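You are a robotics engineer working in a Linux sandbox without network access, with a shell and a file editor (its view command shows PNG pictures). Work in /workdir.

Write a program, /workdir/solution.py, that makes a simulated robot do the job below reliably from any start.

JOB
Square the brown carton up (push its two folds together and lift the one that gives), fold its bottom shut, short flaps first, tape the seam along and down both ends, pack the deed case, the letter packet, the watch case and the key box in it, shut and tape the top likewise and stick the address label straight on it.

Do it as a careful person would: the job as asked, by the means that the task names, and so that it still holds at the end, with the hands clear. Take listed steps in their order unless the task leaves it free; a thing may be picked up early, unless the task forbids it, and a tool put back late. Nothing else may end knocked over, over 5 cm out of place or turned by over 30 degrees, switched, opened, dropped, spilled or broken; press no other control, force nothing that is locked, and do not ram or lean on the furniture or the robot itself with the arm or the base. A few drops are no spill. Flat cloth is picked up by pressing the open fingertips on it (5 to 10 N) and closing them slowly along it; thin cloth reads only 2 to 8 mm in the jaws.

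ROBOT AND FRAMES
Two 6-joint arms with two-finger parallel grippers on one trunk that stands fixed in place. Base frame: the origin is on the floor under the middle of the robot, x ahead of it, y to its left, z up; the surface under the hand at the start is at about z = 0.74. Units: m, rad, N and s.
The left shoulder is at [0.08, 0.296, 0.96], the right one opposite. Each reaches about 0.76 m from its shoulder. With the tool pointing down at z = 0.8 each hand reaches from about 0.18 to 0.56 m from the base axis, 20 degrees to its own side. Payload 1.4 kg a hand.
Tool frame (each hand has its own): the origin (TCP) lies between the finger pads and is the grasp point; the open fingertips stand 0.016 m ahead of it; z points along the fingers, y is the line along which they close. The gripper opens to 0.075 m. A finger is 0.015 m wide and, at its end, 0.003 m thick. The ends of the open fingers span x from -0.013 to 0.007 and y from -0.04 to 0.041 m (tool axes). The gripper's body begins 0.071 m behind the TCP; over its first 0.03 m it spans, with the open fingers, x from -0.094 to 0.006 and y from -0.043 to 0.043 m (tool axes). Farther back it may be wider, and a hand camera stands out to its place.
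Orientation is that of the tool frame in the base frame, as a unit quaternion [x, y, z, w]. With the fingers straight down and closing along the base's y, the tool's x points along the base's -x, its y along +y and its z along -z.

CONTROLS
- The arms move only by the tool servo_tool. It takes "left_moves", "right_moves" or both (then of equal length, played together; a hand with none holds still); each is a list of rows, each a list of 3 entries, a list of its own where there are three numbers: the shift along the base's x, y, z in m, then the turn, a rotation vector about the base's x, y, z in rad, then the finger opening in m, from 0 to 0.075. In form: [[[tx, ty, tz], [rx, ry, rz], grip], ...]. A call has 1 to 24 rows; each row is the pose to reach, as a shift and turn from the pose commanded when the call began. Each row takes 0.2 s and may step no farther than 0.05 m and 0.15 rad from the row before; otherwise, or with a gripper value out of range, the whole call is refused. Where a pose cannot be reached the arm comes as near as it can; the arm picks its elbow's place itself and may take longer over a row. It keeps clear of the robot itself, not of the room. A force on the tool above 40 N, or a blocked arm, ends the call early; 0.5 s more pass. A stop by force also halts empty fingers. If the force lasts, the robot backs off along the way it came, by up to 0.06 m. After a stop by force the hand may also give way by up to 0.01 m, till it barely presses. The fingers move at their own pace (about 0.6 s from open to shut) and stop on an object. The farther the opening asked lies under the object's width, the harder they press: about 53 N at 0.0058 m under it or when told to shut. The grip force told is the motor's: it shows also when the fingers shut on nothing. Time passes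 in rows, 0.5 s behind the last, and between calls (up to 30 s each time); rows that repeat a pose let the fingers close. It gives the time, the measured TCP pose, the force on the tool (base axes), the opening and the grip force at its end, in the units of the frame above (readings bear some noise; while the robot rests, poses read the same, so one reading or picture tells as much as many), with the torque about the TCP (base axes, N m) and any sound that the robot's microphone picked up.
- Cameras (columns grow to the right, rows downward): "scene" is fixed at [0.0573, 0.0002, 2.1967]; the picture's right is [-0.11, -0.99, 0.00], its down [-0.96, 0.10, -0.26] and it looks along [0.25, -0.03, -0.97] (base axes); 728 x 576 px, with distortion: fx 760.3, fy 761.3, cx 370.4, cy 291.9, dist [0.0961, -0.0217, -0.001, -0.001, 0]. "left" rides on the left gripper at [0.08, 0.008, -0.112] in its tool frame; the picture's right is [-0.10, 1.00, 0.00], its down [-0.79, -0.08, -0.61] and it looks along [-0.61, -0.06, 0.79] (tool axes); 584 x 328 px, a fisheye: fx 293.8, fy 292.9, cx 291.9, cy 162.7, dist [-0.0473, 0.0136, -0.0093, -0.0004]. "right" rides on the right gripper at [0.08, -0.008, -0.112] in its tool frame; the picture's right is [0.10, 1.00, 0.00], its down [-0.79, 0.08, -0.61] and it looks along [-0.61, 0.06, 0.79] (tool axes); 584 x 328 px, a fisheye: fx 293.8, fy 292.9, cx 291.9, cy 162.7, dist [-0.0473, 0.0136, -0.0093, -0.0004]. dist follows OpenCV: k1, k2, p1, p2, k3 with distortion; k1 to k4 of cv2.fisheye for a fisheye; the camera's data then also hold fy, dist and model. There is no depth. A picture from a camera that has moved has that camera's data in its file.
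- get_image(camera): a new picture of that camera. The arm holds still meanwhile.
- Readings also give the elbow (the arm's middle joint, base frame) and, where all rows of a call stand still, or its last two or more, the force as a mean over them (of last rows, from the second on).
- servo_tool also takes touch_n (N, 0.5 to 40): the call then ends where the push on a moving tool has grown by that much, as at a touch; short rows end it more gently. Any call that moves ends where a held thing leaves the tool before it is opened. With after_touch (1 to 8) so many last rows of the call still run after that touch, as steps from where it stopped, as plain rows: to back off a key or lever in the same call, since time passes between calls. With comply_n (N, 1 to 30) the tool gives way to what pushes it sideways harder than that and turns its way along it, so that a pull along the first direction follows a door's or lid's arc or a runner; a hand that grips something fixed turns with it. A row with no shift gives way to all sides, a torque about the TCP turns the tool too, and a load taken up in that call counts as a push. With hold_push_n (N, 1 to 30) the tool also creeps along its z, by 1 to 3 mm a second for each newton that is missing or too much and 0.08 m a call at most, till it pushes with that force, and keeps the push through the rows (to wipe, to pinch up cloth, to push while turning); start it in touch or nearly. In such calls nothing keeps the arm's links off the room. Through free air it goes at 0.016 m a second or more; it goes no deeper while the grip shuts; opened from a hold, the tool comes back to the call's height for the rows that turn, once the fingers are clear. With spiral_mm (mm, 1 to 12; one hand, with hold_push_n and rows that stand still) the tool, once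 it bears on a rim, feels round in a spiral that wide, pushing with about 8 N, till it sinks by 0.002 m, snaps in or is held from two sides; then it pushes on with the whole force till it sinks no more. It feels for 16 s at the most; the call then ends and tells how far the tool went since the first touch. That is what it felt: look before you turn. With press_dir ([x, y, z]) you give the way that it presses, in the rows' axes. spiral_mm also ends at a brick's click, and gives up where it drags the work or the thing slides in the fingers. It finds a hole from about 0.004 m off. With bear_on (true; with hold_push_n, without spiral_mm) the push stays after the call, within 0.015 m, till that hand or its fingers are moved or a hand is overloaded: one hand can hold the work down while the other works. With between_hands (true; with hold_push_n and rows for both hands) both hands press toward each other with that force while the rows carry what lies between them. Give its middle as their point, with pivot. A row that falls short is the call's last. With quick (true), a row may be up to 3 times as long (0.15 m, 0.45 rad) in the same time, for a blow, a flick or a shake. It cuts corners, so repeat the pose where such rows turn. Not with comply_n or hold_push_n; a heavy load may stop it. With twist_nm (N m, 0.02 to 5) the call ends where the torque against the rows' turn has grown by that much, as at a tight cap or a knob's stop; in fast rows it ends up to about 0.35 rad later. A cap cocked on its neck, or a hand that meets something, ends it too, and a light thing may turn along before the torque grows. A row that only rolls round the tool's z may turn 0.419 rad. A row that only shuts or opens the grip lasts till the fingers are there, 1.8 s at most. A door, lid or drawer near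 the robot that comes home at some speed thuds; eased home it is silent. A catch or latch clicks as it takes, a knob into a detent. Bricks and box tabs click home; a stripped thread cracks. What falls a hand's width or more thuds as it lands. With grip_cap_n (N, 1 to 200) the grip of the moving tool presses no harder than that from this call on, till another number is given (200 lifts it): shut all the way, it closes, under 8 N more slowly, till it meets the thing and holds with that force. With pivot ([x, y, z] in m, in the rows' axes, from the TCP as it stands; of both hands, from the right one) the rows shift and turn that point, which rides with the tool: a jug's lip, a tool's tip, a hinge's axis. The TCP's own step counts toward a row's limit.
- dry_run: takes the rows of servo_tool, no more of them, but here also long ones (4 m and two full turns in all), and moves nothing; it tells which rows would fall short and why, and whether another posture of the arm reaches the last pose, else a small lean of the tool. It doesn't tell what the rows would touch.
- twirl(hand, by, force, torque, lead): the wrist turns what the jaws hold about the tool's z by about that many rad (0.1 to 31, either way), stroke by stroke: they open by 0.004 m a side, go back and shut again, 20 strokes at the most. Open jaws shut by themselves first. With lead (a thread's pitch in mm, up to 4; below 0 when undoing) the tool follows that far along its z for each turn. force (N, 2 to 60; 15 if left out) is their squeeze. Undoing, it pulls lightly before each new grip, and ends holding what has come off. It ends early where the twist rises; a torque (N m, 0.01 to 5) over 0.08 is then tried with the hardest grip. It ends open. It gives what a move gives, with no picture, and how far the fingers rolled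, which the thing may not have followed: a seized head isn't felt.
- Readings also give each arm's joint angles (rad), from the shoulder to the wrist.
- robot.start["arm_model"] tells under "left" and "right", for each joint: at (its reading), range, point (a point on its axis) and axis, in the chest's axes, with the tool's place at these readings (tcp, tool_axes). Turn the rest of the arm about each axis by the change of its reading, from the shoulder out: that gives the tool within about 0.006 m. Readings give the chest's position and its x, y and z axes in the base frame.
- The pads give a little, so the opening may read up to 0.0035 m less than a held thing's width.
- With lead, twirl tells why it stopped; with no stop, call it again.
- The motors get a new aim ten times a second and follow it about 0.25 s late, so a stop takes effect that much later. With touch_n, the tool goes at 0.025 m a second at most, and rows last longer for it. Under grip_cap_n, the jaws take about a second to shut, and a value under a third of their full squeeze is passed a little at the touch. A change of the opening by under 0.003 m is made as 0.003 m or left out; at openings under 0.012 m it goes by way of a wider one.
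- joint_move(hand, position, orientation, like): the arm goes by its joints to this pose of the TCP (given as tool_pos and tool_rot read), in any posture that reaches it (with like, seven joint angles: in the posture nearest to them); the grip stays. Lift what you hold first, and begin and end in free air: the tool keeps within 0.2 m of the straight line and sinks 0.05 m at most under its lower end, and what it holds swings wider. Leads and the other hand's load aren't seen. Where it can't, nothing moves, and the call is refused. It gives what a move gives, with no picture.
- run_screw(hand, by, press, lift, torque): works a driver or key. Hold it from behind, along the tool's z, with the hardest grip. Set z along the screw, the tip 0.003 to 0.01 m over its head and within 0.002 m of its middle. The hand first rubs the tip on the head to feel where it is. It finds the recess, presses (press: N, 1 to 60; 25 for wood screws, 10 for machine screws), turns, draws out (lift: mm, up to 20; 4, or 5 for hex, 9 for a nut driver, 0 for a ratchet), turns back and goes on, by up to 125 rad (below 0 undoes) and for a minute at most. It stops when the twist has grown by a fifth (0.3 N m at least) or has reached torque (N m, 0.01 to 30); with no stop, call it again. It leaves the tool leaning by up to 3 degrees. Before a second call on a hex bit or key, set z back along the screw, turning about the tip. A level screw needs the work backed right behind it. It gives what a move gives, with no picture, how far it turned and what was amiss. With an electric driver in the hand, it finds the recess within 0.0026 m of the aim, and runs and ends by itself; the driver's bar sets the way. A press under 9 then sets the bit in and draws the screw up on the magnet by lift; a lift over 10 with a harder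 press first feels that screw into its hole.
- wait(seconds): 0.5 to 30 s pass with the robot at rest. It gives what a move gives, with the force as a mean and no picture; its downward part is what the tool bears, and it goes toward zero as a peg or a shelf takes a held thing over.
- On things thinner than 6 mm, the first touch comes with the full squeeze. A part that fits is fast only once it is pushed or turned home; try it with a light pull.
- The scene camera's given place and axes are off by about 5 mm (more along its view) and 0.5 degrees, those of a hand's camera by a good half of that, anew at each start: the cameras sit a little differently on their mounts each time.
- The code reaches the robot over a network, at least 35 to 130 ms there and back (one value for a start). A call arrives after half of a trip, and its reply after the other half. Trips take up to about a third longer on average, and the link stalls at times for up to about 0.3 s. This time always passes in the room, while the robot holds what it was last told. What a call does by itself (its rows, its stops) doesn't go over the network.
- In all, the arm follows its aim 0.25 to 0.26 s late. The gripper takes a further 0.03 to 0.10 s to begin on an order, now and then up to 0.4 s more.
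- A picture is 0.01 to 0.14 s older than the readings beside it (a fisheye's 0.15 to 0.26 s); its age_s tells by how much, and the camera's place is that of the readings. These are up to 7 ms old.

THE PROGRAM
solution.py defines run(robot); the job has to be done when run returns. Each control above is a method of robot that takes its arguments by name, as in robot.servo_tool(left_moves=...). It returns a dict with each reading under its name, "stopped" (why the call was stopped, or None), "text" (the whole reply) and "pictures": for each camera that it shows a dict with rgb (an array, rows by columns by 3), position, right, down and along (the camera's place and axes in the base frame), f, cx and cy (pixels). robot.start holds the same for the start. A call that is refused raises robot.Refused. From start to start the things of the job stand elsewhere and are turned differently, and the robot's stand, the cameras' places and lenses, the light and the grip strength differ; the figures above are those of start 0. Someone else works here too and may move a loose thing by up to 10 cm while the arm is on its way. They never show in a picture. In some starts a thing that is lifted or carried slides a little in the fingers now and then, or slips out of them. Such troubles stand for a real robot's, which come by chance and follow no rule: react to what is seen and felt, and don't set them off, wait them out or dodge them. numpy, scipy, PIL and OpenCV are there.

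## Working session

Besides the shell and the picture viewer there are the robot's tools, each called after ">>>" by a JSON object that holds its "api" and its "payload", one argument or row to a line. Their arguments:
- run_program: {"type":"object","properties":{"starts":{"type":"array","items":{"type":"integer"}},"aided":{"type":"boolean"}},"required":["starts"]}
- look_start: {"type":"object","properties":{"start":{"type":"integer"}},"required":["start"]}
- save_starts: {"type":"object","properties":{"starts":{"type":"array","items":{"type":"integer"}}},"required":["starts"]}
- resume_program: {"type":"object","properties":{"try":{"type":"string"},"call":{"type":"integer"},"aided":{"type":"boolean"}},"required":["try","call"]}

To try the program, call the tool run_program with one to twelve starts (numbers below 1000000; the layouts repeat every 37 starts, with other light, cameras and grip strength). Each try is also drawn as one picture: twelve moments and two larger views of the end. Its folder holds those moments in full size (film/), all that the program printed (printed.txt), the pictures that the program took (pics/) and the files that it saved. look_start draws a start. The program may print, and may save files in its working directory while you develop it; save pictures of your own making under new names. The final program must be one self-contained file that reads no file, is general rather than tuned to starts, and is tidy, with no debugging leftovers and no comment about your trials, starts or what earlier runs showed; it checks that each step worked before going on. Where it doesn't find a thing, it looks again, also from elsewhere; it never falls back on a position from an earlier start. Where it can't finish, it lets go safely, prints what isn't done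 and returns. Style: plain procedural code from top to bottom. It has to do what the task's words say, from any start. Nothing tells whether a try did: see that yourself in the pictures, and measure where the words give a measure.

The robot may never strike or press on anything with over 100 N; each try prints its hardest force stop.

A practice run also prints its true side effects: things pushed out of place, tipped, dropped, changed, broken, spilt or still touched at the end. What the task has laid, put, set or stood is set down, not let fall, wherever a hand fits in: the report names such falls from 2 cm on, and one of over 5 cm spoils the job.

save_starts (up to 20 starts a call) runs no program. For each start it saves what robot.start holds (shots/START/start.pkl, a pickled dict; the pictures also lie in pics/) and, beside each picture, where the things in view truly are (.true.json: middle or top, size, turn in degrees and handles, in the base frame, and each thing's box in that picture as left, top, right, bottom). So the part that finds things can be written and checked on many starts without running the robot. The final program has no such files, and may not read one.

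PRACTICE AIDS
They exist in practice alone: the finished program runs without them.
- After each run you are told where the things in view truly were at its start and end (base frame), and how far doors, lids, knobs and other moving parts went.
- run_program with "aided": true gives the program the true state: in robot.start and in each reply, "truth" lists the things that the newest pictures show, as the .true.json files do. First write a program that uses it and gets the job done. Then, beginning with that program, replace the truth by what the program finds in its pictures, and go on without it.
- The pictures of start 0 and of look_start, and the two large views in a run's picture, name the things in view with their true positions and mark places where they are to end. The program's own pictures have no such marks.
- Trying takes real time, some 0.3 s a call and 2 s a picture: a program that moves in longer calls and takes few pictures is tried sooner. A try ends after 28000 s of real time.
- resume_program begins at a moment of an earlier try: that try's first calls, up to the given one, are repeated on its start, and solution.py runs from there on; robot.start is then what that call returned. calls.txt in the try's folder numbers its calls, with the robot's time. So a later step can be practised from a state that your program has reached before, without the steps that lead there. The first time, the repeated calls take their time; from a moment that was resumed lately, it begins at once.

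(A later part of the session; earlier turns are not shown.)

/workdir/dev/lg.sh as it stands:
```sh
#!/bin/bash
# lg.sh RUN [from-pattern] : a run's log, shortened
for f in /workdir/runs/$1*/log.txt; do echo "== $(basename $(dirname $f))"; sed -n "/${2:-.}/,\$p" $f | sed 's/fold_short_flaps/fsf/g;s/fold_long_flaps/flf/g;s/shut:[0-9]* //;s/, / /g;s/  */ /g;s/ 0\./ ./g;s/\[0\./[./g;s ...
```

>>> {"api": "run_program", "payload": {
  "starts": [157,158,159,160,162,163,164,165],
  "aided": true
}}

```text
start 157: the program ran to its end; ended at 1171 s after 634 calls; force stops 0; side effects: none; picture: runs/158_start157/film.png
truly, at the start (base frame, m): brown carton middle [0.448, 0.008, 0.742], turned -64.0 degrees; deed case middle [0.487, -0.527, 0.758], turned -163.0 degrees; brown carton inside top [0.408, -0.011, 0.823], turned -64.0 degrees; letter packet middle [0.438, 0.268, 0.752], turned -125.0 degrees; watch case middle [0.45, 0.386, 0.756], turned 7.0 degrees; key box middle [0.678, -0.003, 0.753], turned 156.0 degrees; address label middle [0.582, 0.276, 0.815], turned -90.0 degrees; brown carton left wall middle [0.431, 0.045, 0.748], turned to 2.0 degrees (shut 90.0, open 0.0); brown carton left bottom flap middle [0.352, 0.007, 0.748], turned to 0.0 degrees (shut 90.0, open 0.0); brown carton left top flap middle [0.509, 0.083, 0.748], turned to 0.0 degrees (shut 90.0, open 0.0); brown carton front bottom flap middle [0.366, -0.031, 0.742], turned to 0.0 degrees (shut 90.0, open 0.0); brown carton front top flap middle [0.53, 0.048, 0.742], turned to 0.0 degrees (shut 90.0, open 0.0); label feeder middle [0.608, 0.276, 0.777], turned -90.0 degrees; brown carton back bottom flap middle [0.435, -0.175, 0.751], turned to 0.0 degrees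 (shut 90.0, open 0.0); brown carton back wall middle [0.517, -0.136, 0.751], turned to 178.0 degrees (shut 90.0, open 0.0); brown carton back top flap middle [0.6, -0.096, 0.751], turned to 0.0 degrees (shut 90.0, open 0.0)
truly, at the end (base frame, m): brown carton middle [0.485, 0.015, 0.792], turned -91.0 degrees; address label middle [0.438, 0.011, 0.845], turned 178.0 degrees
truly, parts that move: brown carton left wall turns from 90 (shut) to 0 (open) degrees: 2 at the start, 2 to 92.4 on the way, 88 at the end; brown carton left bottom flap turns from 90 (shut) to 0 (open) degrees: 0 at the start, -10.9 to 101.2 on the way, 89.7 at the end; brown carton left top flap turns from 90 (shut) to 0 (open) degrees: 0 at the start, -1 to 172 on the way, 100.7 at the end; brown carton front bottom flap turns from 90 (shut) to 0 (open) degrees: 0 at the start, -0.8 to 90.3 on the way, 90 at the end; brown carton front top flap turns from 90 (shut) to 0 (open) degrees: 0 at the start, -6.1 to 90.3 on the way, 90.3 at the end; brown carton back bottom flap turns from 90 (shut) to 0 (open) degrees: 0 at the start, -2.9 to 90.3 on the way, 90 at the end; brown carton back wall turns from 90 (shut) to 0 (open) degrees: 178 at the start, 87.6 to 178 on the way, 92 at the end; brown carton back top flap turns from 90 (shut) to 0 (open) degrees: 0 at the start, -0.4 to 90.4 on the way, 90.3 at the end
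  !! t159 <lambda> the key box is not rightly between the fingers put_aside:1957 take_good:1845
# END t1171

start 158: the program ran to its end; ended at 226 s after 161 calls; force stops 0; side effects: none; picture: runs/158_start158/film.png
truly, at the start (base frame, m): brown carton middle [0.339, 0.169, 0.742], turned -86.0 degrees; deed case middle [0.324, -0.368, 0.758], turned 10.0 degrees; brown carton inside top [0.295, 0.165, 0.823], turned -86.0 degrees; letter packet middle [0.312, 0.374, 0.752], turned 112.0 degrees; watch case middle [0.355, 0.524, 0.756], turned 170.0 degrees; key box middle [0.556, 0.214, 0.753], turned -72.0 degrees; address label middle [0.456, 0.473, 0.815], turned -91.0 degrees; label feeder middle [0.482, 0.472, 0.777], turned -91.0 degrees; brown carton left wall middle [0.336, 0.209, 0.748], turned to 2.0 degrees (shut 90.0, open 0.0); red tape gun middle [0.43, -0.175, 0.769], turned 13.0 degrees; brown carton left bottom flap middle [0.249, 0.202, 0.748], turned to 0.0 degrees (shut 90.0, open 0.0); brown carton left top flap middle [0.424, 0.215, 0.748], turned to 0.0 degrees (shut 90.0, open 0.0); brown carton front bottom flap middle [0.248, 0.162, 0.742], turned to 0.0 degrees (shut 90.0, open 0.0); brown carton front top flap middle [0.43, 0.175, 0.742], turned to 0.0 degrees (shut 90.0, open 0.0); brown carton right bottom flap middle [0.266, -0.037, 0.745], turned to -0.0 degrees (shut 90.0, open 0.0); brown carton right wall middle [0.354, -0.031, 0.745], turned to 2.0 degrees (shut 90.0, open 0.0)
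truly, at the end (base frame, m): brown carton middle [0.339, 0.169, 0.742], turned -86.0 degrees; deed case middle [0.324, -0.368, 0.758], turned 10.0 degrees; brown carton inside top [0.295, 0.165, 0.823], turned -86.0 degrees; letter packet middle [0.312, 0.374, 0.752], turned 112.0 degrees; watch case middle [0.355, 0.524, 0.756], turned 170.0 degrees; key box middle [0.556, 0.214, 0.753], turned -72.0 degrees; address label middle [0.456, 0.473, 0.815], turned -91.0 degrees; label feeder middle [0.482, 0.472, 0.777], turned -91.0 degrees; brown carton left bottom flap middle [0.249, 0.202, 0.748], turned to 0.0 degrees (shut 90.0, open 0.0)
truly, parts that move: brown carton left wall turns from 90 (shut) to 0 (open) degrees: 2 at the start, 2 to 2 on the way, 2 at the end; brown carton left bottom flap turns from 90 (shut) to 0 (open) degrees: 0 at the start, 0 to 0 on the way, 0 at the end; brown carton left top flap turns from 90 (shut) to 0 (open) degrees: 0 at the start, 0 to 0 on the way, 0 at the end; brown carton front bottom flap turns from 90 (shut) to 0 (open) degrees: 0 at the start, 0 to 0 on the way, 0 at the end; brown carton front top flap turns from 90 (shut) to 0 (open) degrees: 0 at the start, 0 to 0 on the way, 0 at the end; brown carton right bottom flap turns from 90 (shut) to 0 (open) degrees: -0 at the start, -0 to -0 on the way, -0 at the end; brown carton right wall turns from 90 (shut) to 0 (open) degrees: 2 at the start, 2 to 2 on the way, 2 at the end; brown carton back wall turns from 90 (shut) to 0 (open) degrees: 178 at the start, 178 to 178 on the way, 178 at the end
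  !! t70 calibrate the views of the carton do not agree calibrate:1047
  !! t146 calibrate the views of the carton do not agree calibrate:1047
  !! t222 calibrate the views of the carton do not agree calibrate:1047
FAILED t222 Trouble('the views of the carton do not agree') body:5 steps:243 look_round:2192 calibrate:1047

start 159: the program ran to its end; ended at 1155 s after 667 calls; force stops 0; side effects: none; picture: runs/158_start159/film.png
truly, at the start (base frame, m): brown carton middle [0.374, 0.173, 0.742], turned -84.0 degrees; deed case middle [0.646, -0.389, 0.758], turned 168.0 degrees; brown carton inside top [0.33, 0.168, 0.823], turned -84.0 degrees; letter packet middle [0.379, 0.392, 0.752], turned 106.0 degrees; watch case middle [0.39, 0.554, 0.756], turned -64.0 degrees; key box middle [0.496, 0.358, 0.753], turned -74.0 degrees; address label middle [0.597, 0.359, 0.815], turned -109.0 degrees; brown carton back bottom flap middle [0.3, 0.004, 0.751], turned to 0.0 degrees (shut 90.0, open 0.0); brown carton back wall middle [0.391, 0.014, 0.751], turned to 178.0 degrees (shut 90.0, open 0.0); brown carton front bottom flap middle [0.284, 0.163, 0.742], turned to 0.0 degrees (shut 90.0, open 0.0); brown carton left bottom flap middle [0.283, 0.204, 0.748], turned to 0.0 degrees (shut 90.0, open 0.0); brown carton left wall middle [0.37, 0.213, 0.748], turned to 2.0 degrees (shut 90.0, open 0.0); brown carton back top flap middle [0.482, 0.023, 0.751], turned to 0.0 degrees (shut 90.0, open 0.0); brown carton front top flap middle [0.465, 0.182, 0.742], turned to 0.0 degrees (shut 90.0, open 0.0); brown carton left top flap middle [0.457, 0.222, 0.748], turned to 0.0 degrees (shut 90.0, open 0.0); label feeder middle [0.622,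 0.35, 0.777], turned -109.0 degrees
truly, at the end (base frame, m): brown carton middle [0.492, -0.006, 0.792], turned -93.0 degrees; address label middle [0.438, -0.002, 0.845], turned 176.0 degrees
truly, parts that move: brown carton back bottom flap turns from 90 (shut) to 0 (open) degrees: 0 at the start, -2.7 to 90.3 on the way, 90 at the end; brown carton back wall turns from 90 (shut) to 0 (open) degrees: 178 at the start, 87.7 to 178 on the way, 91.1 at the end; brown carton front bottom flap turns from 90 (shut) to 0 (open) degrees: 0 at the start, -0.9 to 90.3 on the way, 90 at the end; brown carton left bottom flap turns from 90 (shut) to 0 (open) degrees: 0 at the start, -10.8 to 102.9 on the way, 89.7 at the end; brown carton left wall turns from 90 (shut) to 0 (open) degrees: 2 at the start, 2 to 92.4 on the way, 88.9 at the end; brown carton back top flap turns from 90 (shut) to 0 (open) degrees: 0 at the start, -0.1 to 90.3 on the way, 90.3 at the end; brown carton front top flap turns from 90 (shut) to 0 (open) degrees: 0 at the start, -0.7 to 90.3 on the way, 90.3 at the end; brown carton left top flap turns from 90 (shut) to 0 (open) degrees: 0 at the start, -0.9 to 172 on the way, 100.2 at the end
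  !! t172 square_up the carton's walls have not risen square_up:1420 raise_walls:1101
  !! t218 square_up the carton's walls have not risen square_up:1420 raise_walls:1101
# END t1155

start 160: the program ran to its end; ended at 1049 s after 606 calls; force stops 0; side effects: none; picture: runs/158_start160/film.png
truly, at the start (base frame, m): brown carton middle [0.425, -0.01, 0.742], turned -90.0 degrees; deed case middle [0.502, -0.57, 0.758], turned -42.0 degrees; brown carton inside top [0.38, -0.01, 0.823], turned -90.0 degrees; letter packet middle [0.397, 0.23, 0.752], turned 8.0 degrees; watch case middle [0.303, 0.349, 0.756], turned 110.0 degrees; key box middle [0.492, 0.371, 0.753], turned 4.0 degrees; address label middle [0.54, 0.23, 0.815], turned -90.0 degrees; brown carton front bottom flap middle [0.334, -0.01, 0.742], turned to 0.0 degrees (shut 90.0, open 0.0); brown carton left bottom flap middle [0.338, 0.03, 0.748], turned to 0.0 degrees (shut 90.0, open 0.0); brown carton back bottom flap middle [0.334, -0.17, 0.751], turned to 0.0 degrees (shut 90.0, open 0.0); brown carton left wall middle [0.425, 0.03, 0.748], turned to 2.0 degrees (shut 90.0, open 0.0); brown carton back wall middle [0.425, -0.17, 0.751], turned to 178.0 degrees (shut 90.0, open 0.0); brown carton left top flap middle [0.512, 0.03, 0.748], turned to 0.0 degrees (shut 90.0, open 0.0); brown carton front top flap middle [0.516, -0.01, 0.742], turned to 0.0 degrees (shut 90.0, open 0.0); brown carton back top flap middle [0.516, -0.17, 0.751], turned to 0.0 degrees (shut 90.0, open 0.0); label feeder middle [0.566, 0.23, 0.777], turned -90.0 degrees
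truly, at the end (base frame, m): brown carton middle [0.478, -0.054, 0.792], turned -92.0 degrees; address label middle [0.428, -0.057, 0.845], turned 177.0 degrees; red tape gun middle [0.446, -0.4, 0.769], turned 3.0 degrees
truly, parts that move: brown carton front bottom flap turns from 90 (shut) to 0 (open) degrees: 0 at the start, -0.6 to 90.3 on the way, 90 at the end; brown carton left bottom flap turns from 90 (shut) to 0 (open) degrees: 0 at the start, -10.9 to 97.2 on the way, 89.7 at the end; brown carton back bottom flap turns from 90 (shut) to 0 (open) degrees: 0 at the start, -3.1 to 90.3 on the way, 90 at the end; brown carton left wall turns from 90 (shut) to 0 (open) degrees: 2 at the start, 2 to 94.4 on the way, 87.9 at the end; brown carton back wall turns from 90 (shut) to 0 (open) degrees: 178 at the start, 85.6 to 178 on the way, 92.1 at the end; brown carton left top flap turns from 90 (shut) to 0 (open) degrees: 0 at the start, -0.9 to 172 on the way, 99.6 at the end; brown carton front top flap turns from 90 (shut) to 0 (open) degrees: 0 at the start, -2.1 to 90.3 on the way, 90.3 at the end; brown carton back top flap turns from 90 (shut) to 0 (open) degrees: 0 at the start, 0 to 90.3 on the way, 90.3 at the end
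# END t1049

start 162: the program ran to its end; ended at 787 s after 471 calls; force stops 0; side effects: none; picture: runs/158_start162/film.png
truly, at the start (base frame, m): brown carton middle [0.398, 0.033, 0.742], turned -96.0 degrees; deed case middle [0.347, -0.553, 0.758], turned 80.0 degrees; brown carton inside top [0.353, 0.038, 0.823], turned -96.0 degrees; letter packet middle [0.307, 0.262, 0.752], turned -167.0 degrees; watch case middle [0.405, 0.352, 0.756], turned 1.0 degrees; key box middle [0.635, 0.005, 0.753], turned -145.0 degrees; address label middle [0.564, 0.234, 0.815], turned -101.0 degrees; brown carton back bottom flap middle [0.289, -0.116, 0.751], turned to 0.0 degrees (shut 90.0, open 0.0); brown carton back wall middle [0.38, -0.126, 0.751], turned to 178.0 degrees (shut 90.0, open 0.0); brown carton front bottom flap middle [0.307, 0.043, 0.742], turned to 0.0 degrees (shut 90.0, open 0.0); brown carton back top flap middle [0.47, -0.136, 0.751], turned to 0.0 degrees (shut 90.0, open 0.0); brown carton left bottom flap middle [0.315, 0.083, 0.748], turned to 0.0 degrees (shut 90.0, open 0.0); brown carton left wall middle [0.402, 0.073, 0.748], turned to 2.0 degrees (shut 90.0, open 0.0); brown carton front top flap middle [0.488, 0.023, 0.742], turned to 0.0 degrees (shut 90.0, open 0.0); brown carton left top flap middle [0.489, 0.063, 0.748], turned to 0.0 degrees (shut 90.0, open 0.0); red tape gun middle [0.481, -0.33, 0.769], turned 8.0 degrees
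truly, at the end (base frame, m): brown carton middle [0.311, 0.0, 0.792], turned 86.0 degrees; deed case middle [0.431, 0.022, 0.765], turned -97.0 degrees; letter packet middle [0.364, -0.009, 0.759], turned 83.0 degrees; watch case middle [0.363, -0.001, 0.788], turned -93.0 degrees; key box middle [0.537, 0.129, 0.753], turned -157.0 degrees; address label middle [0.564, 0.234, 0.815], turned -101.0 degrees; red tape gun middle [0.429, -0.563, 0.769], turned 50.0 degrees
truly, parts that move: brown carton back bottom flap turns from 90 (shut) to 0 (open) degrees: 0 at the start, -2.8 to 90.3 on the way, 90.3 at the end; brown carton back wall turns from 90 (shut) to 0 (open) degrees: 178 at the start, 86.9 to 178 on the way, 91.5 at the end; brown carton front bottom flap turns from 90 (shut) to 0 (open) degrees: 0 at the start, -0.8 to 90.3 on the way, 90.2 at the end; brown carton back top flap turns from 90 (shut) to 0 (open) degrees: 0 at the start, -0.1 to 2.5 on the way, 0.4 at the end; brown carton left bottom flap turns from 90 (shut) to 0 (open) degrees: 0 at the start, -11 to 96.3 on the way, 89.9 at the end; brown carton left wall turns from 90 (shut) to 0 (open) degrees: 2 at the start, 2 to 93.1 on the way, 88.5 at the end; brown carton front top flap turns from 90 (shut) to 0 (open) degrees: 0 at the start, -0.9 to 2.7 on the way, 0.7 at the end; brown carton left top flap turns from 90 (shut) to 0 (open) degrees: 0 at the start, -0.8 to 0 on the way, -0.7 at the end
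  !! t764 pack_one the key box cannot be taken as it lies pack_one:1981
  !! t772 pack_one the key box cannot be taken as it lies pack_one:1981
  !! t776 pack_one the key box cannot be taken as it lies pack_one:1981
  !! t782 pack_one the key box cannot be taken as it lies pack_one:1981
  !! t786 pack_one the key box cannot be taken as it lies pack_one:1981
FAILED t786 Trouble('the key box cannot be taken as it lies') body:5 steps:243 pack:1993 pack_one:1981

start 163: the program ran to its end; ended at 1149 s after 643 calls; force stops 0; side effects: none; picture: runs/158_start163/film.png
truly, at the start (base frame, m): deed case middle [0.462, -0.43, 0.758], turned -162.0 degrees; brown carton inside top [0.48, 0.141, 0.823], turned -90.0 degrees; letter packet middle [0.409, 0.414, 0.752], turned -40.0 degrees; watch case middle [0.744, 0.252, 0.756], turned -52.0 degrees; key box middle [0.563, 0.326, 0.753], turned -179.0 degrees; address label middle [0.604, 0.449, 0.815], turned -82.0 degrees; brown carton back bottom flap middle [0.434, -0.019, 0.751], turned to 0.0 degrees (shut 90.0, open 0.0); brown carton right bottom flap middle [0.438, -0.059, 0.745], turned to -0.0 degrees (shut 90.0, open 0.0); brown carton front bottom flap middle [0.433, 0.141, 0.742], turned to 0.0 degrees (shut 90.0, open 0.0); brown carton back wall middle [0.525, -0.019, 0.751], turned to 178.0 degrees (shut 90.0, open 0.0); brown carton left bottom flap middle [0.437, 0.181, 0.748], turned to 0.0 degrees (shut 90.0, open 0.0); red tape gun middle [0.531, -0.212, 0.769], turned 16.0 degrees; brown carton left wall middle [0.525, 0.181, 0.748], turned to 2.0 degrees (shut 90.0, open 0.0); brown carton back top flap middle [0.616, -0.019, 0.751], turned to 0.0 degrees (shut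 90.0, open 0.0); brown carton front top flap middle [0.616, 0.141, 0.742], turned to 0.0 degrees (shut 90.0, open 0.0); brown carton left top flap middle [0.612, 0.181, 0.748], turned to 0.0 degrees (shut 90.0, open 0.0)
truly, at the end (base frame, m): brown carton middle [0.502, 0.035, 0.792], turned -92.0 degrees; address label middle [0.453, 0.033, 0.845], turned 178.0 degrees
truly, parts that move: brown carton back bottom flap turns from 90 (shut) to 0 (open) degrees: 0 at the start, -3 to 90.4 on the way, 90 at the end; brown carton right bottom flap turns from 90 (shut) to 0 (open) degrees: -0 at the start, -0 to 172 on the way, 90 at the end; brown carton front bottom flap turns from 90 (shut) to 0 (open) degrees: 0 at the start, -1 to 90.3 on the way, 90 at the end; brown carton back wall turns from 90 (shut) to 0 (open) degrees: 178 at the start, 87.7 to 178 on the way, 90.9 at the end; brown carton left bottom flap turns from 90 (shut) to 0 (open) degrees: 0 at the start, -11.5 to 98.5 on the way, 89.7 at the end; brown carton left wall turns from 90 (shut) to 0 (open) degrees: 2 at the start, 2 to 92.3 on the way, 89.1 at the end; brown carton back top flap turns from 90 (shut) to 0 (open) degrees: 0 at the start, -0.3 to 90.3 on the way, 90.3 at the end; brown carton front top flap turns from 90 (shut) to 0 (open) degrees: 0 at the start, -7.7 to 90.3 on the way, 90.3 at the end
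# END t1149

start 164: the program ran to its end; ended at 1021 s after 565 calls; force stops 0; side effects: none; picture: runs/158_start164/film.png
truly, at the start (base frame, m): brown carton middle [0.346, 0.148, 0.742], turned -89.0 degrees; deed case middle [0.449, -0.428, 0.758], turned -170.0 degrees; brown carton inside top [0.302, 0.147, 0.823], turned -89.0 degrees; letter packet middle [0.342, 0.363, 0.752], turned -3.0 degrees; watch case middle [0.381, 0.475, 0.756], turned 137.0 degrees; key box middle [0.259, 0.449, 0.753], turned -103.0 degrees; address label middle [0.526, 0.412, 0.815], turned -78.0 degrees; brown carton back bottom flap middle [0.258, -0.014, 0.751], turned to 0.0 degrees (shut 90.0, open 0.0); brown carton back wall middle [0.349, -0.012, 0.751], turned to 178.0 degrees (shut 90.0, open 0.0); brown carton front bottom flap middle [0.255, 0.146, 0.742], turned to 0.0 degrees (shut 90.0, open 0.0); brown carton left bottom flap middle [0.258, 0.186, 0.748], turned to 0.0 degrees (shut 90.0, open 0.0); brown carton back top flap middle [0.441, -0.01, 0.751], turned to 0.0 degrees (shut 90.0, open 0.0); brown carton left wall middle [0.345, 0.188, 0.748], turned to 2.0 degrees (shut 90.0, open 0.0); label feeder middle [0.551, 0.417, 0.777], turned -78.0 degrees; brown carton front top flap middle [0.438, 0.149, 0.742], turned to 0.0 degrees (shut 90.0, open 0.0); brown carton left top flap middle [0.433, 0.189, 0.748], turned to 0.0 degrees (shut 90.0, open 0.0)
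truly, at the end (base frame, m): brown carton middle [0.486, 0.01, 0.792], turned -89.0 degrees; address label middle [0.435, 0.009, 0.845], turned -179.0 degrees
truly, parts that move: brown carton back bottom flap turns from 90 (shut) to 0 (open) degrees: 0 at the start, -2.8 to 90.3 on the way, 90 at the end; brown carton back wall turns from 90 (shut) to 0 (open) degrees: 178 at the start, 87.7 to 178 on the way, 92.1 at the end; brown carton front bottom flap turns from 90 (shut) to 0 (open) degrees: 0 at the start, -0.4 to 90.3 on the way, 90 at the end; brown carton left bottom flap turns from 90 (shut) to 0 (open) degrees: 0 at the start, -10.8 to 97.3 on the way, 89.7 at the end; brown carton back top flap turns from 90 (shut) to 0 (open) degrees: 0 at the start, -1.2 to 90.3 on the way, 90.3 at the end; brown carton left wall turns from 90 (shut) to 0 (open) degrees: 2 at the start, 2 to 92.3 on the way, 87.9 at the end; brown carton front top flap turns from 90 (shut) to 0 (open) degrees: 0 at the start, -3.3 to 90.3 on the way, 90.3 at the end; brown carton left top flap turns from 90 (shut) to 0 (open) degrees: 0 at the start, -1 to 172 on the way, 99.6 at the end
# END t1021

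start 165: the program ran to its end; ended at 1132 s after 667 calls; force stops 0; side effects: none; picture: runs/158_start165/film.png
truly, at the start (base frame, m): brown carton middle [0.345, 0.022, 0.742], turned -93.0 degrees; deed case middle [0.441, -0.557, 0.758], turned -26.0 degrees; brown carton inside top [0.301, 0.025, 0.823], turned -93.0 degrees; letter packet middle [0.287, 0.225, 0.752], turned -148.0 degrees; watch case middle [0.488, 0.397, 0.756], turned -105.0 degrees; key box middle [0.276, 0.371, 0.753], turned 29.0 degrees; address label middle [0.475, 0.202, 0.815], turned -64.0 degrees; brown carton front bottom flap middle [0.254, 0.027, 0.742], turned to 0.0 degrees (shut 90.0, open 0.0); brown carton back bottom flap middle [0.246, -0.133, 0.751], turned to 0.0 degrees (shut 90.0, open 0.0); label feeder middle [0.498, 0.214, 0.777], turned -64.0 degrees; brown carton left bottom flap middle [0.26, 0.067, 0.748], turned to 0.0 degrees (shut 90.0, open 0.0); brown carton back wall middle [0.337, -0.137, 0.751], turned to 178.0 degrees (shut 90.0, open 0.0); brown carton left wall middle [0.347, 0.062, 0.748], turned to 2.0 degrees (shut 90.0, open 0.0); brown carton front top flap middle [0.436, 0.017, 0.742], turned to 0.0 degrees (shut 90.0, open 0.0); brown carton back top flap middle [0.428, -0.142, 0.751], turned to 0.0 degrees (shut 90.0, open 0.0); brown carton left top flap middle [0.435, 0.058, 0.748], turned to 0.0 degrees (shut 90.0, open 0.0)
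truly, at the end (base frame, m): brown carton middle [0.447, -0.075, 0.792], turned -51.0 degrees; address label middle [0.404, -0.104, 0.845], turned -142.0 degrees; red tape gun middle [0.436, -0.384, 0.769], turned -11.0 degrees; brown carton back wall middle [0.323, -0.182, 0.792], turned to 91.7 degrees (shut 90.0, open 0.0)
truly, parts that move: brown carton front bottom flap turns from 90 (shut) to 0 (open) degrees: 0 at the start, -0.4 to 90.3 on the way, 90.2 at the end; brown carton back bottom flap turns from 90 (shut) to 0 (open) degrees: 0 at the start, -3 to 90.3 on the way, 90 at the end; brown carton left bottom flap turns from 90 (shut) to 0 (open) degrees: 0 at the start, -11.1 to 97.1 on the way, 89.7 at the end; brown carton back wall turns from 90 (shut) to 0 (open) degrees: 178 at the start, 87.7 to 178 on the way, 91.7 at the end; brown carton left wall turns from 90 (shut) to 0 (open) degrees: 2 at the start, 2 to 92.3 on the way, 88.3 at the end; brown carton front top flap turns from 90 (shut) to 0 (open) degrees: 0 at the start, -2.4 to 90.3 on the way, 90.3 at the end; brown carton back top flap turns from 90 (shut) to 0 (open) degrees: 0 at the start, -0.2 to 90.3 on the way, 90.2 at the end; brown carton left top flap turns from 90 (shut) to 0 (open) degrees: 0 at the start, -0.9 to 172 on the way, 99.4 at the end
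  !! t275 tape_once the gun has been moved tape_once:1741 take_gun:1485 expect:964
  !! t556 pack_one a thing has slipped out of the right hand pack_one:1976 put_aside:1958 put_on_table:1861 travel:391 send:240
  !! t693 pack_one the key box is gone pack_one:1982 take_good:1837 expect:959
# END t1132
```

```bash
cd /workdir; cat /tmp/fake.txt; dev/lg.sh 158_start158 | head -40; sed -n '/^def mount_by_fingers/,/^def survey/p' dev/src/d_things.py; sed -n '/^def flat_outline/,/^def tube/p' dev/src/d_things.py; sed -n '/^def look_round/,/^def give_up/p' dev/src/j_run.py
```

```text
2: WARN {('r' 'deed case'): (-.003 0 3)} make_room:2170 move_gun:1700 take_gun:1494
14: WARN {('r' 'gun'): (-.01 3 4)} pack:1993 pack_one:1976 put_aside:1957 take_good:1840
33: WARN {('l' 'feeder'): (-.002 7 8)} ake_room:2166 put_aside:1958 put_on_table:1862 put_good:1853
== 158_start158
# look_round t0
 lying t3 .035 [.334 .167 .078] true ([.339 .169 .742] -86.0)
 find deed case scene [ .321 -.363 .173] 1.00 err (array([-3. 5.]) 0)
 find letter packet scene [.308 .372 1.949] 1.00 err (array([-4. -2.]) 0)
 find watch case scene [ .351 .521 -.172] 1.00 err (array([-4. -3.]) 0)
 find key box scene [ .549 .213 -1.258] 1.00 err (array([-7. -1.]) 0)
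 find gun scene [ .427 -.169 .252] .87 err None
 find feeder scene [ .45 .469 -.013] 1.00 err (array([-6. -4.]) 0)
 lying t5 .035 [.334 .169 .075] true ([.339 .169 .742] -86.0)
 mount [-3.4 -1.7 8.2]
 mount [ .8 1.4 -2.1]
 !! t70 calibrate the views of the carton do not agree calibrate:1047
 lying t81 .035 [.334 .168 .075] true ([.339 .169 .742] -86.0)
 mount [-3.3 -1.8 7.9]
 mount [ .7 1.8 -2.2]
 !! t146 calibrate the views of the carton do not agree calibrate:1047
 lying t158 .035 [.334 .168 .078] true ([.339 .169 .742] -86.0)
 mount [-3.8 -1.9 8.4]
 mount [ .9 1.4 -2.1]
 !! t222 calibrate the views of the carton do not agree calibrate:1047
FAILED t222 Trouble('the views of the carton do not agree') body:5 steps:243 look_round:2192 calibrate:1047
end C [.339 .169 .742] yaw -86.0 tilt 0 | I [.295 .165 .823]
def mount_by_fingers(views):
    """How far a hand's camera sits off its given place, by where the open fingertips show in all its views."""
    corners = np.array([[0.0048, -0.0387, 0.016], [0.0048, 0.0387, 0.016]])
    light = np.max([view["colour"][..., 2] for view in views], axis=0)
    tool, (place, axes) = views[0]["tool"], views[0]["given"]
    eye, rays = (place - tool[0]) @ tool[1], views[0]["rays"] @ (axes.T @ tool[1])
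    points, seen = eye + rays * (TIP[2] - eye[2]) / np.maximum(rays[..., 2:], 0.01), []
    for corner in corners:
        window = (abs(points - corner) < 0.018).all(-1)
        finger = points[window & (light < np.percentile(light[window], 60) - 0.3)]
        if len(finger) < 20:
            raise Trouble("the fingers do not show")
        seen.append(finger[finger[:, 0] > finger[:, 0].max() - 0.0012].mean(0))
    return corners.mean(0) - eye - (np.mean(seen, axis=0) - eye) * np.ptp(corners[:, 1]) / (seen[1] - seen[0])[1]


def calibrate():
    """Learns the errors of the joints' readings and of the cameras' mounts from views of the flat carton."""
    set_opening(HANDS, OPEN)
    park()
    find_lying_carton(look("scene"))
    views = []
    for hand in HANDS:
        s = SIDE[hand]
        for eye, twist in (((0.3, 0.3, 1.05), 0), ((0.45, 0.25, 1.0), 1.2), ((0.5, 0.08, 1.0), 1.5), ((0.36, 0.02, 1.0), 0),
                           ((0.24, 0.05, 0.98), -1.3), ((0.3, 0.2, 1.12), -1.3), ((0.22, 0.25, 0.98), 0)):
            middle = placed(np.array([0, -0.08, 0]), THINGS["carton"]["spot"])
            eye = np.array(eye) * [1, s, 1]
            views.append(look_from(hand, [eye, eye + 0.04 * Z, eye + [-0.04, 0.04 * s, 0.04]], middle, twist=twist * s))
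        park([hand])
    views.append(look("scene"))
    outlines = [(view, flat_outline(view)[1]) for view in views if view]
    outlines = [(view, rays) for view, rays in outlines if len(rays) > 50]
    bodies = [FLAT] * len(outlines)
    parts = {"scene": slice(3, 9), "left": slice(9, 24), "right": slice(24, 39)}
    arm_spread = [0.011, 0.009, 0.009, 0.02, 0.03, 0.011] + [0.002] * 3 + [0.0007] * 3 + [0.004] * 3
    spread = [0.05, 0.05, 0.1] + [0.005] * 3 + [0.007] * 3 + arm_spread * 2
    start = np.r_[THINGS["carton"]["spot"], np.zeros(36)]
    for hand in HANDS:
        own = [view for view in views if view and view["camera"] == hand]
        if len(own) < 5:
            raise Trouble("there is no room to view the carton")
        start[parts[hand]][9:12] = mount_by_fingers(own)

    def model(numbers):
        return [(camera_pose(view, numbers[parts[view["camera"]]]), placed(body, numbers))
                for (view, _), body in zip(outlines, bodies)]

    numbers = fit_outlines(outlines, model, start, spread)[0]
    sides = []
    for view, rays in outlines:
        place, axes = camera_pose(view, numbers[parts[view["camera"]]])
        ways = rays @ axes.T
        ground = place + ways * (TABLE + 0.006 - place[2]) / np.minimum(ways[:, 2:], -1e-3)
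        x, y, _ = ((ground - placed(np.zeros(3), numbers)) @ yawed(numbers[2])).T
        sides += [((view, rays[side & (abs(x) > 0.06)]), body) for side, body in ((y > -0.03, FLAT_LEFT), (y < -0.13, FLAT_RIGHT))]
    outlines, bodies = zip(*[side for side in sides if len(side[0][1]) > 5])
    numbers, misses, _ = fit_outlines(outlines, model, start, spread)
    good = [view["camera"] for (view, _), miss in zip(outlines, misses) if (abs(miss) < 1.5).mean() > 0.7]
    if min(good.count(hand) for hand in HANDS) < 9:
        raise Trouble("the views of the carton do not agree")
    STATE["scene mount"] = numbers[parts["scene"]]
    for hand in HANDS:
        ARM[hand].update(zip(("offset", "shift", "mount"), np.split(numbers[parts[hand]], [6, 9])))
        ARM[hand]["aim"] = true_pose(hand)
    note("carton", numbers[:3], FLAT)


def survey():
def flat_outline(view):
    patches = blobs(view, grown(mask_of(view, "card"), -1), TABLE + 0.01, join=4)
    if not patches or patches[0][0] < 0.01:
        return None, np.zeros((0, 3))
    return patches[0][1], outline(view, grown(patches[0][2], 1), level=0.2)


def find_lying_carton(view):
    """Notes the carton that is not yet squared, and tells by what angle its end walls have risen."""
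    points, rays = flat_outline(view)
    if len(rays) < 80:
        raise Trouble("the carton is not to be found")
    (x, y, turn), _, _ = rectangle_round(points)
    starts = [[*(yawed(t) @ [0, 0.08, 0] + [x, y, 0])[:2], t] for t in (wrap(turn + np.pi / 2, np.pi), 0.0)]
    fits = {angle: fit_on_table([(view, rays)], [lying(angle)], starts) for angle in (0.035, 0.2, 0.35, 0.5, 0.65)}
    angle = max(fits, key=lambda angle: fits[angle][1] + 0.1 * (angle < 0.1))
    if fits[angle][1] < 0.45:
        raise Trouble("the carton is not to be made out")
    note("carton", fits[angle][0], lying(angle))
    return angle


def tube(height, angle=np.pi / 2):
def look_round():
    persist(survey)
    persist(calibrate, tries=3)
    persist(survey)


def give_up():
```

```bash
cd /workdir && dev/lg.sh 158_start162 | grep 'key box\|^#\|aside\|draw' | cut -c1-160; sed -n '/^def picking_room/,$p' dev/src/h_goods.py
```

```text
# look_round t0
 find key box scene [.643 .011 .586] .99 err (array([8. 6.]) -1)
 find key box scene [.632 .013 .601] 1.00 err (array([-3. 8.]) -1)
# make_room t76
 aside deed case [ .347 -.544 1.398] [ .29 -.55 1.398]
 find key box scene [.632 .013 .604] 1.00 err (array([-3. 8.]) 0)
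 aside key box [.632 .013 .601] False
 find key box scene [.632 .013 .605] 1.00 err (array([-3. 8.]) 0)
 aside key box [.632 .013 .604] False
 find key box scene [.632 .013 .603] 1.00 err (array([-3. 8.]) 0)
 aside key box [.632 .013 .605] False
# square_up t146
# bottom t217
# tape1 t284
# turn_over t495
# pack t530
 find key box scene [.644 .026 .395] 1.00 err (array([-4. 8.]) 0)
 find key box scene [.644 .026 .394] 1.00 err (array([-4. 8.]) 0)
 draw key box [.644 .026 .394] (array([-.054 .025 . ]) (0.45 -1.9))
 find key box scene [ .581 .055 -1.145] .74 err (array([-20. 14.]) 1)
 find key box scene [.597 .048 .401] .97 err (array([-4. 7.]) 0)
 draw key box [.597 .048 .401] (array([-.018 .024 . ]) (0.45 -1.9))
 find key box scene [ .547 .059 -.129] .67 err (array([-41. 1.]) -30)
 find key box scene [.583 .065 .398] .95 err (array([-5. 7.]) 0)
 draw key box [.583 .065 .398] (array([-.027 .012 . ]) (0.2 -1.9))
 find key box scene [.55 .068 .363] .96 err (array([-19. 2.]) -2)
 find key box scene [.564 .073 .39 ] .93 err (array([-5. 7.]) -1)
 aside key box [.644 .026 .395] False
 !! t683 pack_one the key box cannot be taken as it lies pack_one:1981
 find key box scene [.564 .073 .39 ] .94 err (array([-5. 7.]) -1)
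 find key box scene [.564 .073 .39 ] .94 err (array([-5. 7.]) -1)
 draw key box [.564 .073 .39 ] (array([-.004 .03 . ]) (0.2 1.3))
 find key box scene None err False
 find key box scene [.562 .098 .401] .98 err (array([-5. 7.]) 0)
 draw key box [.562 .098 .401] (array([-.006 .029 . ]) (0.2 1.3))
 find key box scene None err False
 find key box scene [.561 .126 .409] .99 err (array([-4. 7.]) 0)
 draw key box [.561 .126 .409] (array([-.028 .01 . ]) (0.2 0))
 find key box scene [.539 .134 .39 ] .91 err (array([-4. 7.]) -1)
 find key box scene [.539 .134 .407] .98 err (array([-4. 7.]) 0)
 aside key box [.564 .073 .39 ] False
 !! t742 pack_one the key box cannot be taken as it lies pack_one:1981
 find key box scene [.539 .134 .407] .98 err (array([-4. 7.]) 0)
 find key box scene [.539 .134 .409] .99 err (array([-4. 7.]) 0)
 draw key box [.539 .134 .409] (array([-.014 .005 . ]) (0.2 0))
 find key box scene [.534 .137 .434] .94 err (array([-3. 8.]) 2)
 find key box scene [.534 .136 .403] .98 err (array([-3. 7.]) 0)
 draw key box [.534 .136 .403] False
 aside key box [.539 .134 .407] False
 !! t764 pack_one the key box cannot be taken as it lies pack_one:1981
 find key box scene [.534 .136 .404] .98 err (array([-3. 7.]) 0)
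 find key box scene [.534 .136 .401] .98 err (array([-3. 7.]) 0)
 draw key box [.534 .136 .401] False
 aside key box [.534 .136 .404] False
 !! t772 pack_one the key box cannot be taken as it lies pack_one:1981
 find key box scene [.534 .136 .407] .98 err (array([-3. 7.]) 0)
 find key box scene [.534 .136 .404] .98 err (array([-3. 7.]) 0)
 draw key box [.534 .136 .404] False
 aside key box [.534 .136 .407] False
 !! t776 pack_one the key box cannot be taken as it lies pack_one:1981
 find key box scene [.534 .136 .404] .98 err (array([-3. 7.]) 0)
 find key box scene [.534 .136 .404] .98 err (array([-3. 7.]) 0)
 draw key box [.534 .136 .404] False
 aside key box [.534 .136 .404] False
 !! t782 pack_one the key box cannot be taken as it lies pack_one:1981
 find key box scene [.534 .136 .406] .98 err (array([-3. 7.]) 0)
 find key box scene [.534 .136 .404] .98 err (array([-3. 7.]) 0)
 draw key box [.534 .136 .404] False
 aside key box [.534 .136 .406] False
 !! t786 pack_one the key box cannot be taken as it lies pack_one:1981
FAILED t786 Trouble('the key box cannot be taken as it lies') body:5 steps:243 pack:1993 pack_one:1981
def picking_room(name, spot, hand, grip):
    """How well a grip suits: the room that it leaves, less something for being askew."""
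    poses = picking_poses(name, spot, grip)
    if joints_for(hand, shifted(poses[-1], 0.015 * yawed(heading_of(hand, spot)) @ X)) is None:
        return -1.0
    free = room(hand, poses, opening_for(name, grip), [name])
    return min(0.02, free) - np.abs(grip) @ [0, 0.003, 0.02, 0.015, 0.012]


def packing_choice(name, spot, skews=(0, 0.2, -0.2)):
    """The room, the hand and the grip of the best way from a spot into the carton."""
    choices = [(hand, (turn, 0.2, s * max(0, BERTHS[name][1] + 0.022 * s), twist, lean))
               for hand, s in SIDE.items() for turn, twist, lean in itertools.product((0, np.pi), skews, skews)]
    return max((picking_room(name, spot, *choice), *choice) for choice in choices)


def clearance(name, spot, boxes):
    return min(box_gap(*balls_of(name, spot), box) for box in boxes)


def boxes_but(*names):
    return [box for name, thing in THINGS.items() if name not in names for box in thing["boxes"]]


def free_spots(name):
    """Spots, nearest first, where one of the goods would be out of the way and in reach for packing."""
    start, boxes = spot_of(name), boxes_but(name) + STATE["kept free"] + gun_areas(STATE["gun's stand"])
    spots = np.array(list(itertools.product(np.arange(0.24, 0.58, 0.025), np.arange(-0.75, 0.76, 0.025),
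                                            start[2] + np.arange(-4, 5) * np.pi / 8)))
    spots = sorted(spots[within_table(spots) > 0.04], key=lambda spot: apart(spot, start))
    for gap, spot in itertools.product((0.03, 0.016), spots):
        if (within_table(balls_of(name, spot)[0]).min() > 0.015 and clearance(name, spot, boxes) > gap
                and packing_choice(name, spot, [0])[0] > gap / 2):
            yield spot


def lies_flat(name):
    return size_of(name)[2] == GOODS[name][0][2]


def draw_near(name, free=HANDS):
    """Draws a loose thing toward the nearer arm, and turns one of the goods to point that way. Tells whether there was a way."""
    spot, body = spot_of(name), THINGS[name]["body"]
    hand, point = free[-1 if spot[1] < 0 else 0], np.r_[body.mean(0)[:2], body[:, 2].max()]
    heading = heading_of(hand, spot)
    off = wrap(spot[2] - heading, np.pi) * (name in GOODS)

    def gain(end):
        return (spot - end) @ yawed(heading) @ X + 0.07 * abs(end[2] - spot[2]) + min(0.15, within_table(end))

    strokes = itertools.product((0.1, 0.06, 0.03, 0.015), (1, 0.7, 0.4, 0), (0, 0.5, -0.5, 1, -1))
    ends = [spot - length * yawed(heading + aside) @ X - share * off * Z for length, share, aside in strokes]
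    for end in sorted(ends, key=gain, reverse=True):
        if within_table(end) < 0.045 or clearance(name, end, boxes_but(name)) < 0.012:
            continue
        for tilt, roll in [posture for posture in DRAWING_POSTURES if end[2] == spot[2] or not posture[1]]:
            way = dragging(hand, spot, end, point, tilt, roll)
            if room(hand, way, 0.015, [name]) > 0.005:
                park(set(free) - {hand})
                drag({hand: way}, 0 if roll else 0.015)
                return True
    return False


def best_grips(name):
    """The best ways (room, hand, grip) to take one of the goods where it is."""
    shift = 0.5 * size_of(name)[0] - 0.02
    grips = itertools.product((0, np.pi), (-0.25, 0, 0.2, 0.45, 0.7, 0.85, 1.0), (0, shift, -shift),
                              (0, 0.2, -0.2, 0.4, -0.4), (0, 0.25, -0.25))
    choices = sorted((picking_room(name, spot_of(name), hand, grip), hand, grip) for grip in grips for hand in HANDS)[::-1]
    return [choice for choice in choices[:20] if choice[0] > choices[0][0] - 0.004]


def put_aside(name, least_room=0.005):
    """Carries one of the goods to a free spot and leaves it lying flat there. Tells whether there was a way."""
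    lay_goods_down()
    for strokes in range(4):
        locate(name)
        choices = best_grips(name)
        if choices[0][0] > 0.007 or strokes == 3 or not draw_near(name):
            break
    for end in free_spots(name) if choices[0][0] > least_room else []:
        for (_, hand, grip), lean in itertools.product(choices, [0] if lies_flat(name) else [0.8, -0.8]):
            if picking_room(name, end, hand, plain(grip, lean)) > 0.008 - 0.01 * abs(lean):
                take_good(hand, name, grip)
                put_on_table(hand, name, end, plain(grip, lean))
                STATE["size", name] = GOODS[name][0]
                return True
    return False


def in_carton(name):
    """Whether one of the goods shows through the carton's opening."""
    return share_of(look("scene"), GOODS[name][1], *top_of(ONE_END_SHUT), (0.075, 0.115)) > 0.004


def pack_one(name):
    lay_goods_down()
    if name not in THINGS:
        park()
        if in_carton(name):
            return
    locate(name)
    if (packing_choice(name, spot_of(name))[0] < 0.005 or not lies_flat(name)) and put_aside(name, -0.012):
        locate(name)
    locate_carton(tube(ONE_END_SHUT))
    freedom, hand, grip = packing_choice(name, spot_of(name))
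    if freedom < -0.005 or not lies_flat(name):
        raise Trouble("the %s cannot be taken as it lies" % name)
    take_good(hand, name, grip)
    poses = packing_poses(hand, name, spot_of("carton"), grip)
    travel({hand: poses[0]}, 0.7)
    expect_carton()
    move({hand: poses[1:3]})
    put_good(hand, name, poses[2:])


def pack():
    STATE["kept free"] = []
    for name in BERTHS:
        persist(pack_one, name, tries=7)
```

```bash
cd /workdir && grep -h '^  mount' runs/1[3-5]*/log.txt | awk 'NR%2==1' | tr -d '[]' | awk '{printf "%s,%s,%s  ",$2,$3,$4}'; echo; ls dev/*.py | tr '\n' ' '; sed -n '/^def pixel_rays/,/^def rim_edges/p' dev/src/c_see.py; sed -n 1,22p dev/src/c_see.py
```

```text
-1.,-1.8,0.3  -4.3,-4.,-0.3  -2.3,1.4,4.2  1.8,-1.4,-0.3  -2.1,-4.,3.8  -0.4,1.4,2.2  -1.6,0.1,-1.5  -3.1,-0.1,1.3  -0.9,2.1,2.2  0.8,1.9,-2.  -1.8,3.6,1.  -4.5,-2.1,2.1  -2.3,-2.7,4.9  -1.5,0.8,2.1  -0.4,0.4,-1.7  -4.8,0.2,4.4  2.4,-1.1,-2.5  0.5,-3.1,1.8  -1.9,0.4,1.5  -1.1,-4.8,3.9  -1.8,-0.8,3.9  1.2,-2.9,2.6  -0.8,-4.7,2.9  -2.,1.,0.9  -0.6,2.,-1.2  -0.7,-1.1,4.3  -4.9,-2.5,3.3  -2.9,1.2,5.9  2.,-4.2,2.  4.,-0.5,-3.1  -1.7,-0.6,0.8  -5.8,-2.4,3.5  1.4,-2.2,0.2  -1.6,0.6,2.4  -4.4,-2.8,5.8  0.1,-1.4,7.5  -0.1,-0.8,0.1  0.8,1.3,0.1  0.,3.8,2.9  -1.,-3.,3.  -0.8,-2.2,-0.2  -7.3,0.9,8.1  -3.2,-1.1,2.9  -1.4,-2.4,1.8  -1.,1.1,-1.1  1.1,-2.,4.1  -1.,-1.8,1.8  -4.6,-0.6,5.1  6.1,-1.2,-1.6  -0.3,-1.2,5.2  -1.8,-2.9,0.7  -0.5,-0.2,-0.3  -3.6,-1.4,7.6  -3.4,-1.7,8.2  -3.3,-1.8,7.9  -3.8,-1.9,8.4  4.3,3.4,1.2  -1.,-1.1,1.  0.8,-1.,2.1  0.6,-0.,6.2  -1.8,-2.6,2.1  -7.1,-0.5,6.7  
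dev/aim.py dev/armgap.py dev/at.py dev/body.py dev/calfit.py dev/calglob.py dev/calglob2.py dev/cam.py dev/ck.py dev/dv.py dev/ed.py dev/endck.py dev/fake.py dev/gmap.py dev/goodall.py dev/gunall.py dev/gunfit.py dev/gunik.py dev/gunpath.py dev/kin.py dev/laball.py dev/labfit.py dev/layouts.py dev/lib.py dev/margins.py dev/orient.py dev/pic.py dev/plan.py dev/plans.py dev/reach.py dev/seq_clamp.py dev/sheet.py dev/show.py dev/t1.py dev/t2.py dev/t3.py dev/t4.py dev/t5.py dev/t6.py dev/tr_strip.py dev/tr_tip.py dev/vs.py dev/ways.py dev/whole.py dev/world.py def pixel_rays(picture):
    """The direction of every pixel in the camera's axes."""
    rows, columns = np.indices(picture["rgb"].shape[:2])
    x, y = (columns - picture["cx"]) / picture["f"], (rows - picture["cy"]) / picture["fy"]
    k = picture["dist"]
    if picture["model"] == "fisheye":
        angle = radius = np.hypot(x, y) + 1e-9
        for _ in range(10):
            angle = radius / np.polyval([*k[3::-1], 1], angle ** 2)
        return np.dstack([np.sin(angle) * x / radius, np.sin(angle) * y / radius, np.cos(angle)])
    a, b = x, y
    for _ in range(10):
        r2 = a * a + b * b
        scale = np.polyval([k[4], k[1], k[0], 1], r2)
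        a, b = ((x - 2 * k[2] * a * b - k[3] * (r2 + 2 * a * a)) / scale,
                (y - k[2] * (r2 + 2 * b * b) - 2 * k[3] * a * b) / scale)
    return unit(np.dstack([a, b, np.ones_like(a)]))


def camera_pose(view, errors=None):
    """Where a picture was truly taken from, given the errors of the arm and of the camera's mount."""
    place, axes = view["given"]
    if view["camera"] == "scene":
        mount = STATE.get("scene mount", np.zeros(6)) if errors is None else errors
        return place + mount[:3], rot(mount[3:]) @ axes
    arm = ARM[view["camera"]]
    offset, shift, mount = (arm["offset"], arm["shift"], arm["mount"]) if errors is None else np.split(errors, [6, 9])
    read, true = view["tool"], chain(view["camera"], view["joints"] + offset)
    return (true[0] + shift + true[1] @ (read[1].T @ (place - read[0]) + mount[:3]),
            true[1] @ rot(mount[3:]) @ read[1].T @ axes)


def on_level(view, rays, height):
    """Where rays meet a level plane; far away if they don't."""
    place, axes = camera_pose(view)
    rays = rays @ axes.T
    return place + rays * ((height - place[2]) / np.minimum(rays[..., 2:], -1e-3))


def view_of(camera, picture):
    if ("rays", camera) not in STATE:
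        STATE["rays", camera] = pixel_rays(picture)
    view = {"camera": camera, "rays": STATE["rays", camera], "f": picture["f"],
            "given": (np.array(picture["position"], float),
                      np.column_stack([picture[name] for name in ("right", "down", "along")]))}
    if camera in HANDS:
        view.update(joints=read_joints(camera), tool=chain(camera, read_joints(camera))[:2])
    logs = np.log(cv2.GaussianBlur(picture["rgb"].astype(np.float32), (0, 0), 0.7) + 6)
    colour = np.dstack([logs[..., 0] - logs[..., 1], logs[..., 2] - logs[..., 1], logs[..., 1]])
    ground = on_level(view, view["rays"][::3, ::3], TABLE)
    sample = colour[::3, ::3][(abs(ground[..., 0] - 0.5) < 0.2) & (abs(ground[..., 1]) < 0.65)]
    sample = sample[sample[:, 2] > 3.8]
    known = STATE["table"].get(camera)
    if known is None:
        known = np.median(sample[abs(sample[:, 0] - np.percentile(sample[:, 0], 10)) < 0.05], axis=0)
    sample = sample[np.hypot(*(sample[:, :2] - known[:2]).T) < 0.06]
    if len(sample) > 400:
        known = np.r_[np.median(sample[:, :2], axis=0), np.percentile(sample[:, 2], 65)]
    STATE["table"][camera] = known
    view["colour"] = colour - known.astype(np.float32)
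    return view


def look(camera):
    return view_of(camera, STATE["robot"].get_image(camera=camera)["pictures"][camera])


def mask_of(view, *names):
    return np.any([COLOURS[name](*view["colour"].transpose(2, 0, 1)) for name in names], axis=0)


def grown(mask, pixels):
    kernel = cv2.getStructuringElement(cv2.MORPH_ELLIPSE, (2 * abs(pixels) + 1,) * 2)
    return (cv2.dilate if pixels > 0 else cv2.erode)(mask.astype(np.uint8), kernel) > 0


def share_of(view, colour, middle, axes, half):
    """How much of the bare or covered card in a rectangle has a colour."""
    place, turn = camera_pose(view)
    eye, rays = (place - middle) @ axes, view["rays"] @ (turn.T @ axes)
    length = -eye[2] / (rays[..., 2:] + 1e-9)
    inside = (abs(eye[:2] + rays[..., :2] * length) < half).all(-1) & (length[..., 0] > 0)
    return mask_of(view, colour)[inside].sum() / max(mask_of(view, colour, "card")[inside].sum(), 0.3 * inside.sum(), 1)


def within_table(points):
    """How far points lie inside the table's edges."""
    low, high = STATE["table edges"]
    return np.minimum(points[..., :2] - low, high - points[..., :2]).min(-1)


def blobs(view, mask, height, join=2, overhang=0.01):
    """The patches of a mask that lie over the table, largest first: (area, points at that height, mask)."""
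    ground = on_level(view, view["rays"], height)
    mask = mask & (within_table(ground) > -overhang)
    area = abs(np.cross(np.gradient(ground, axis=0), np.gradient(ground, axis=1))[..., 2])
    count, labels = cv2.connectedComponents(grown(mask, join).astype(np.uint8))
    areas = np.bincount(labels[mask], area[mask], count)
    patches = [(areas[i], mask & (labels == i)) for i in np.argsort(-areas)[:6] if i and areas[i] > 5e-5]
    return [(size, ground[patch], patch) for size, patch in patches]


def outline(view, inside, outside=None, level=0.13, measure=None):
    """Rays along the border between two masks, placed between the pixels by the colour's change."""
    outside = mask_of(view, "table") if outside is None else outside
    measure = (np.hypot(view["colour"][..., 0], view["colour"][..., 1]) if measure is None else measure) - level
    border = grown(inside, 3) & grown(outside, 3)
    found = []
    for down, right in ((1, 0), (0, 1)):
        height, width = border.shape[0] - down, border.shape[1] - right
        a, b = measure[:height, :width], measure[down:, right:]
        at = border[:height, :width] & border[down:, right:] & (a * b < 0)
        share = (a[at] / (a[at] - b[at]))[:, None]
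        found.append(view["rays"][:height, :width][at] * (1 - share) + view["rays"][down:, right:][at] * share)
    found = unit(np.vstack(found))
    return found[::len(found) // 500 + 1]


def rim_edges(rays, corners):


# ---------------------------------------------------------------- pictures
# Colours are (log red/green, log blue/green, log green), each less the table top's.

COLOURS = {
    "table": lambda r, b, v: (np.hypot(r, b) < 0.08) & (v > -1.1),
    "card": lambda r, b, v: (r > 0.24) & (r < 0.62) & (b < -0.15) & (b > -0.52) & (b < 0.25 - r),
    "tape": lambda r, b, v: (r > 0.36) & (r < 0.95) & (b < -0.52),
    "red": lambda r, b, v: (r > 0.72) & (b < -0.06) & (b > -0.35),
    "wine": lambda r, b, v: (r > 0.6) & (b > -0.06) & (b < 0.11),
    "pink": lambda r, b, v: (r > 0.36) & (b > 0.06) & (b > 0.3 * r - 0.07) & (b < 0.7 * r) & (v > -0.6),
    "blue": lambda r, b, v: (b > 0.28) & (r < 0.25) & (r > -0.15) & (v < -0.2),
    "green": lambda r, b, v: (r < -0.04) & (b < -0.1) & (r + b < -0.2),
    "white": lambda r, b, v: (r > 0.13) & (r < 0.36) & (abs(b) < 0.14) & (v > 0.15),
    "dark": lambda r, b, v: (r > 0.1) & (r < 0.3) & (b > -0.05) & (b < 0.2) & (v < -0.25),
}


def pixel_rays(picture):
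    """The direction of every pixel in the camera's axes."""
    rows, columns = np.indices(picture["rgb"].shape[:2])
```

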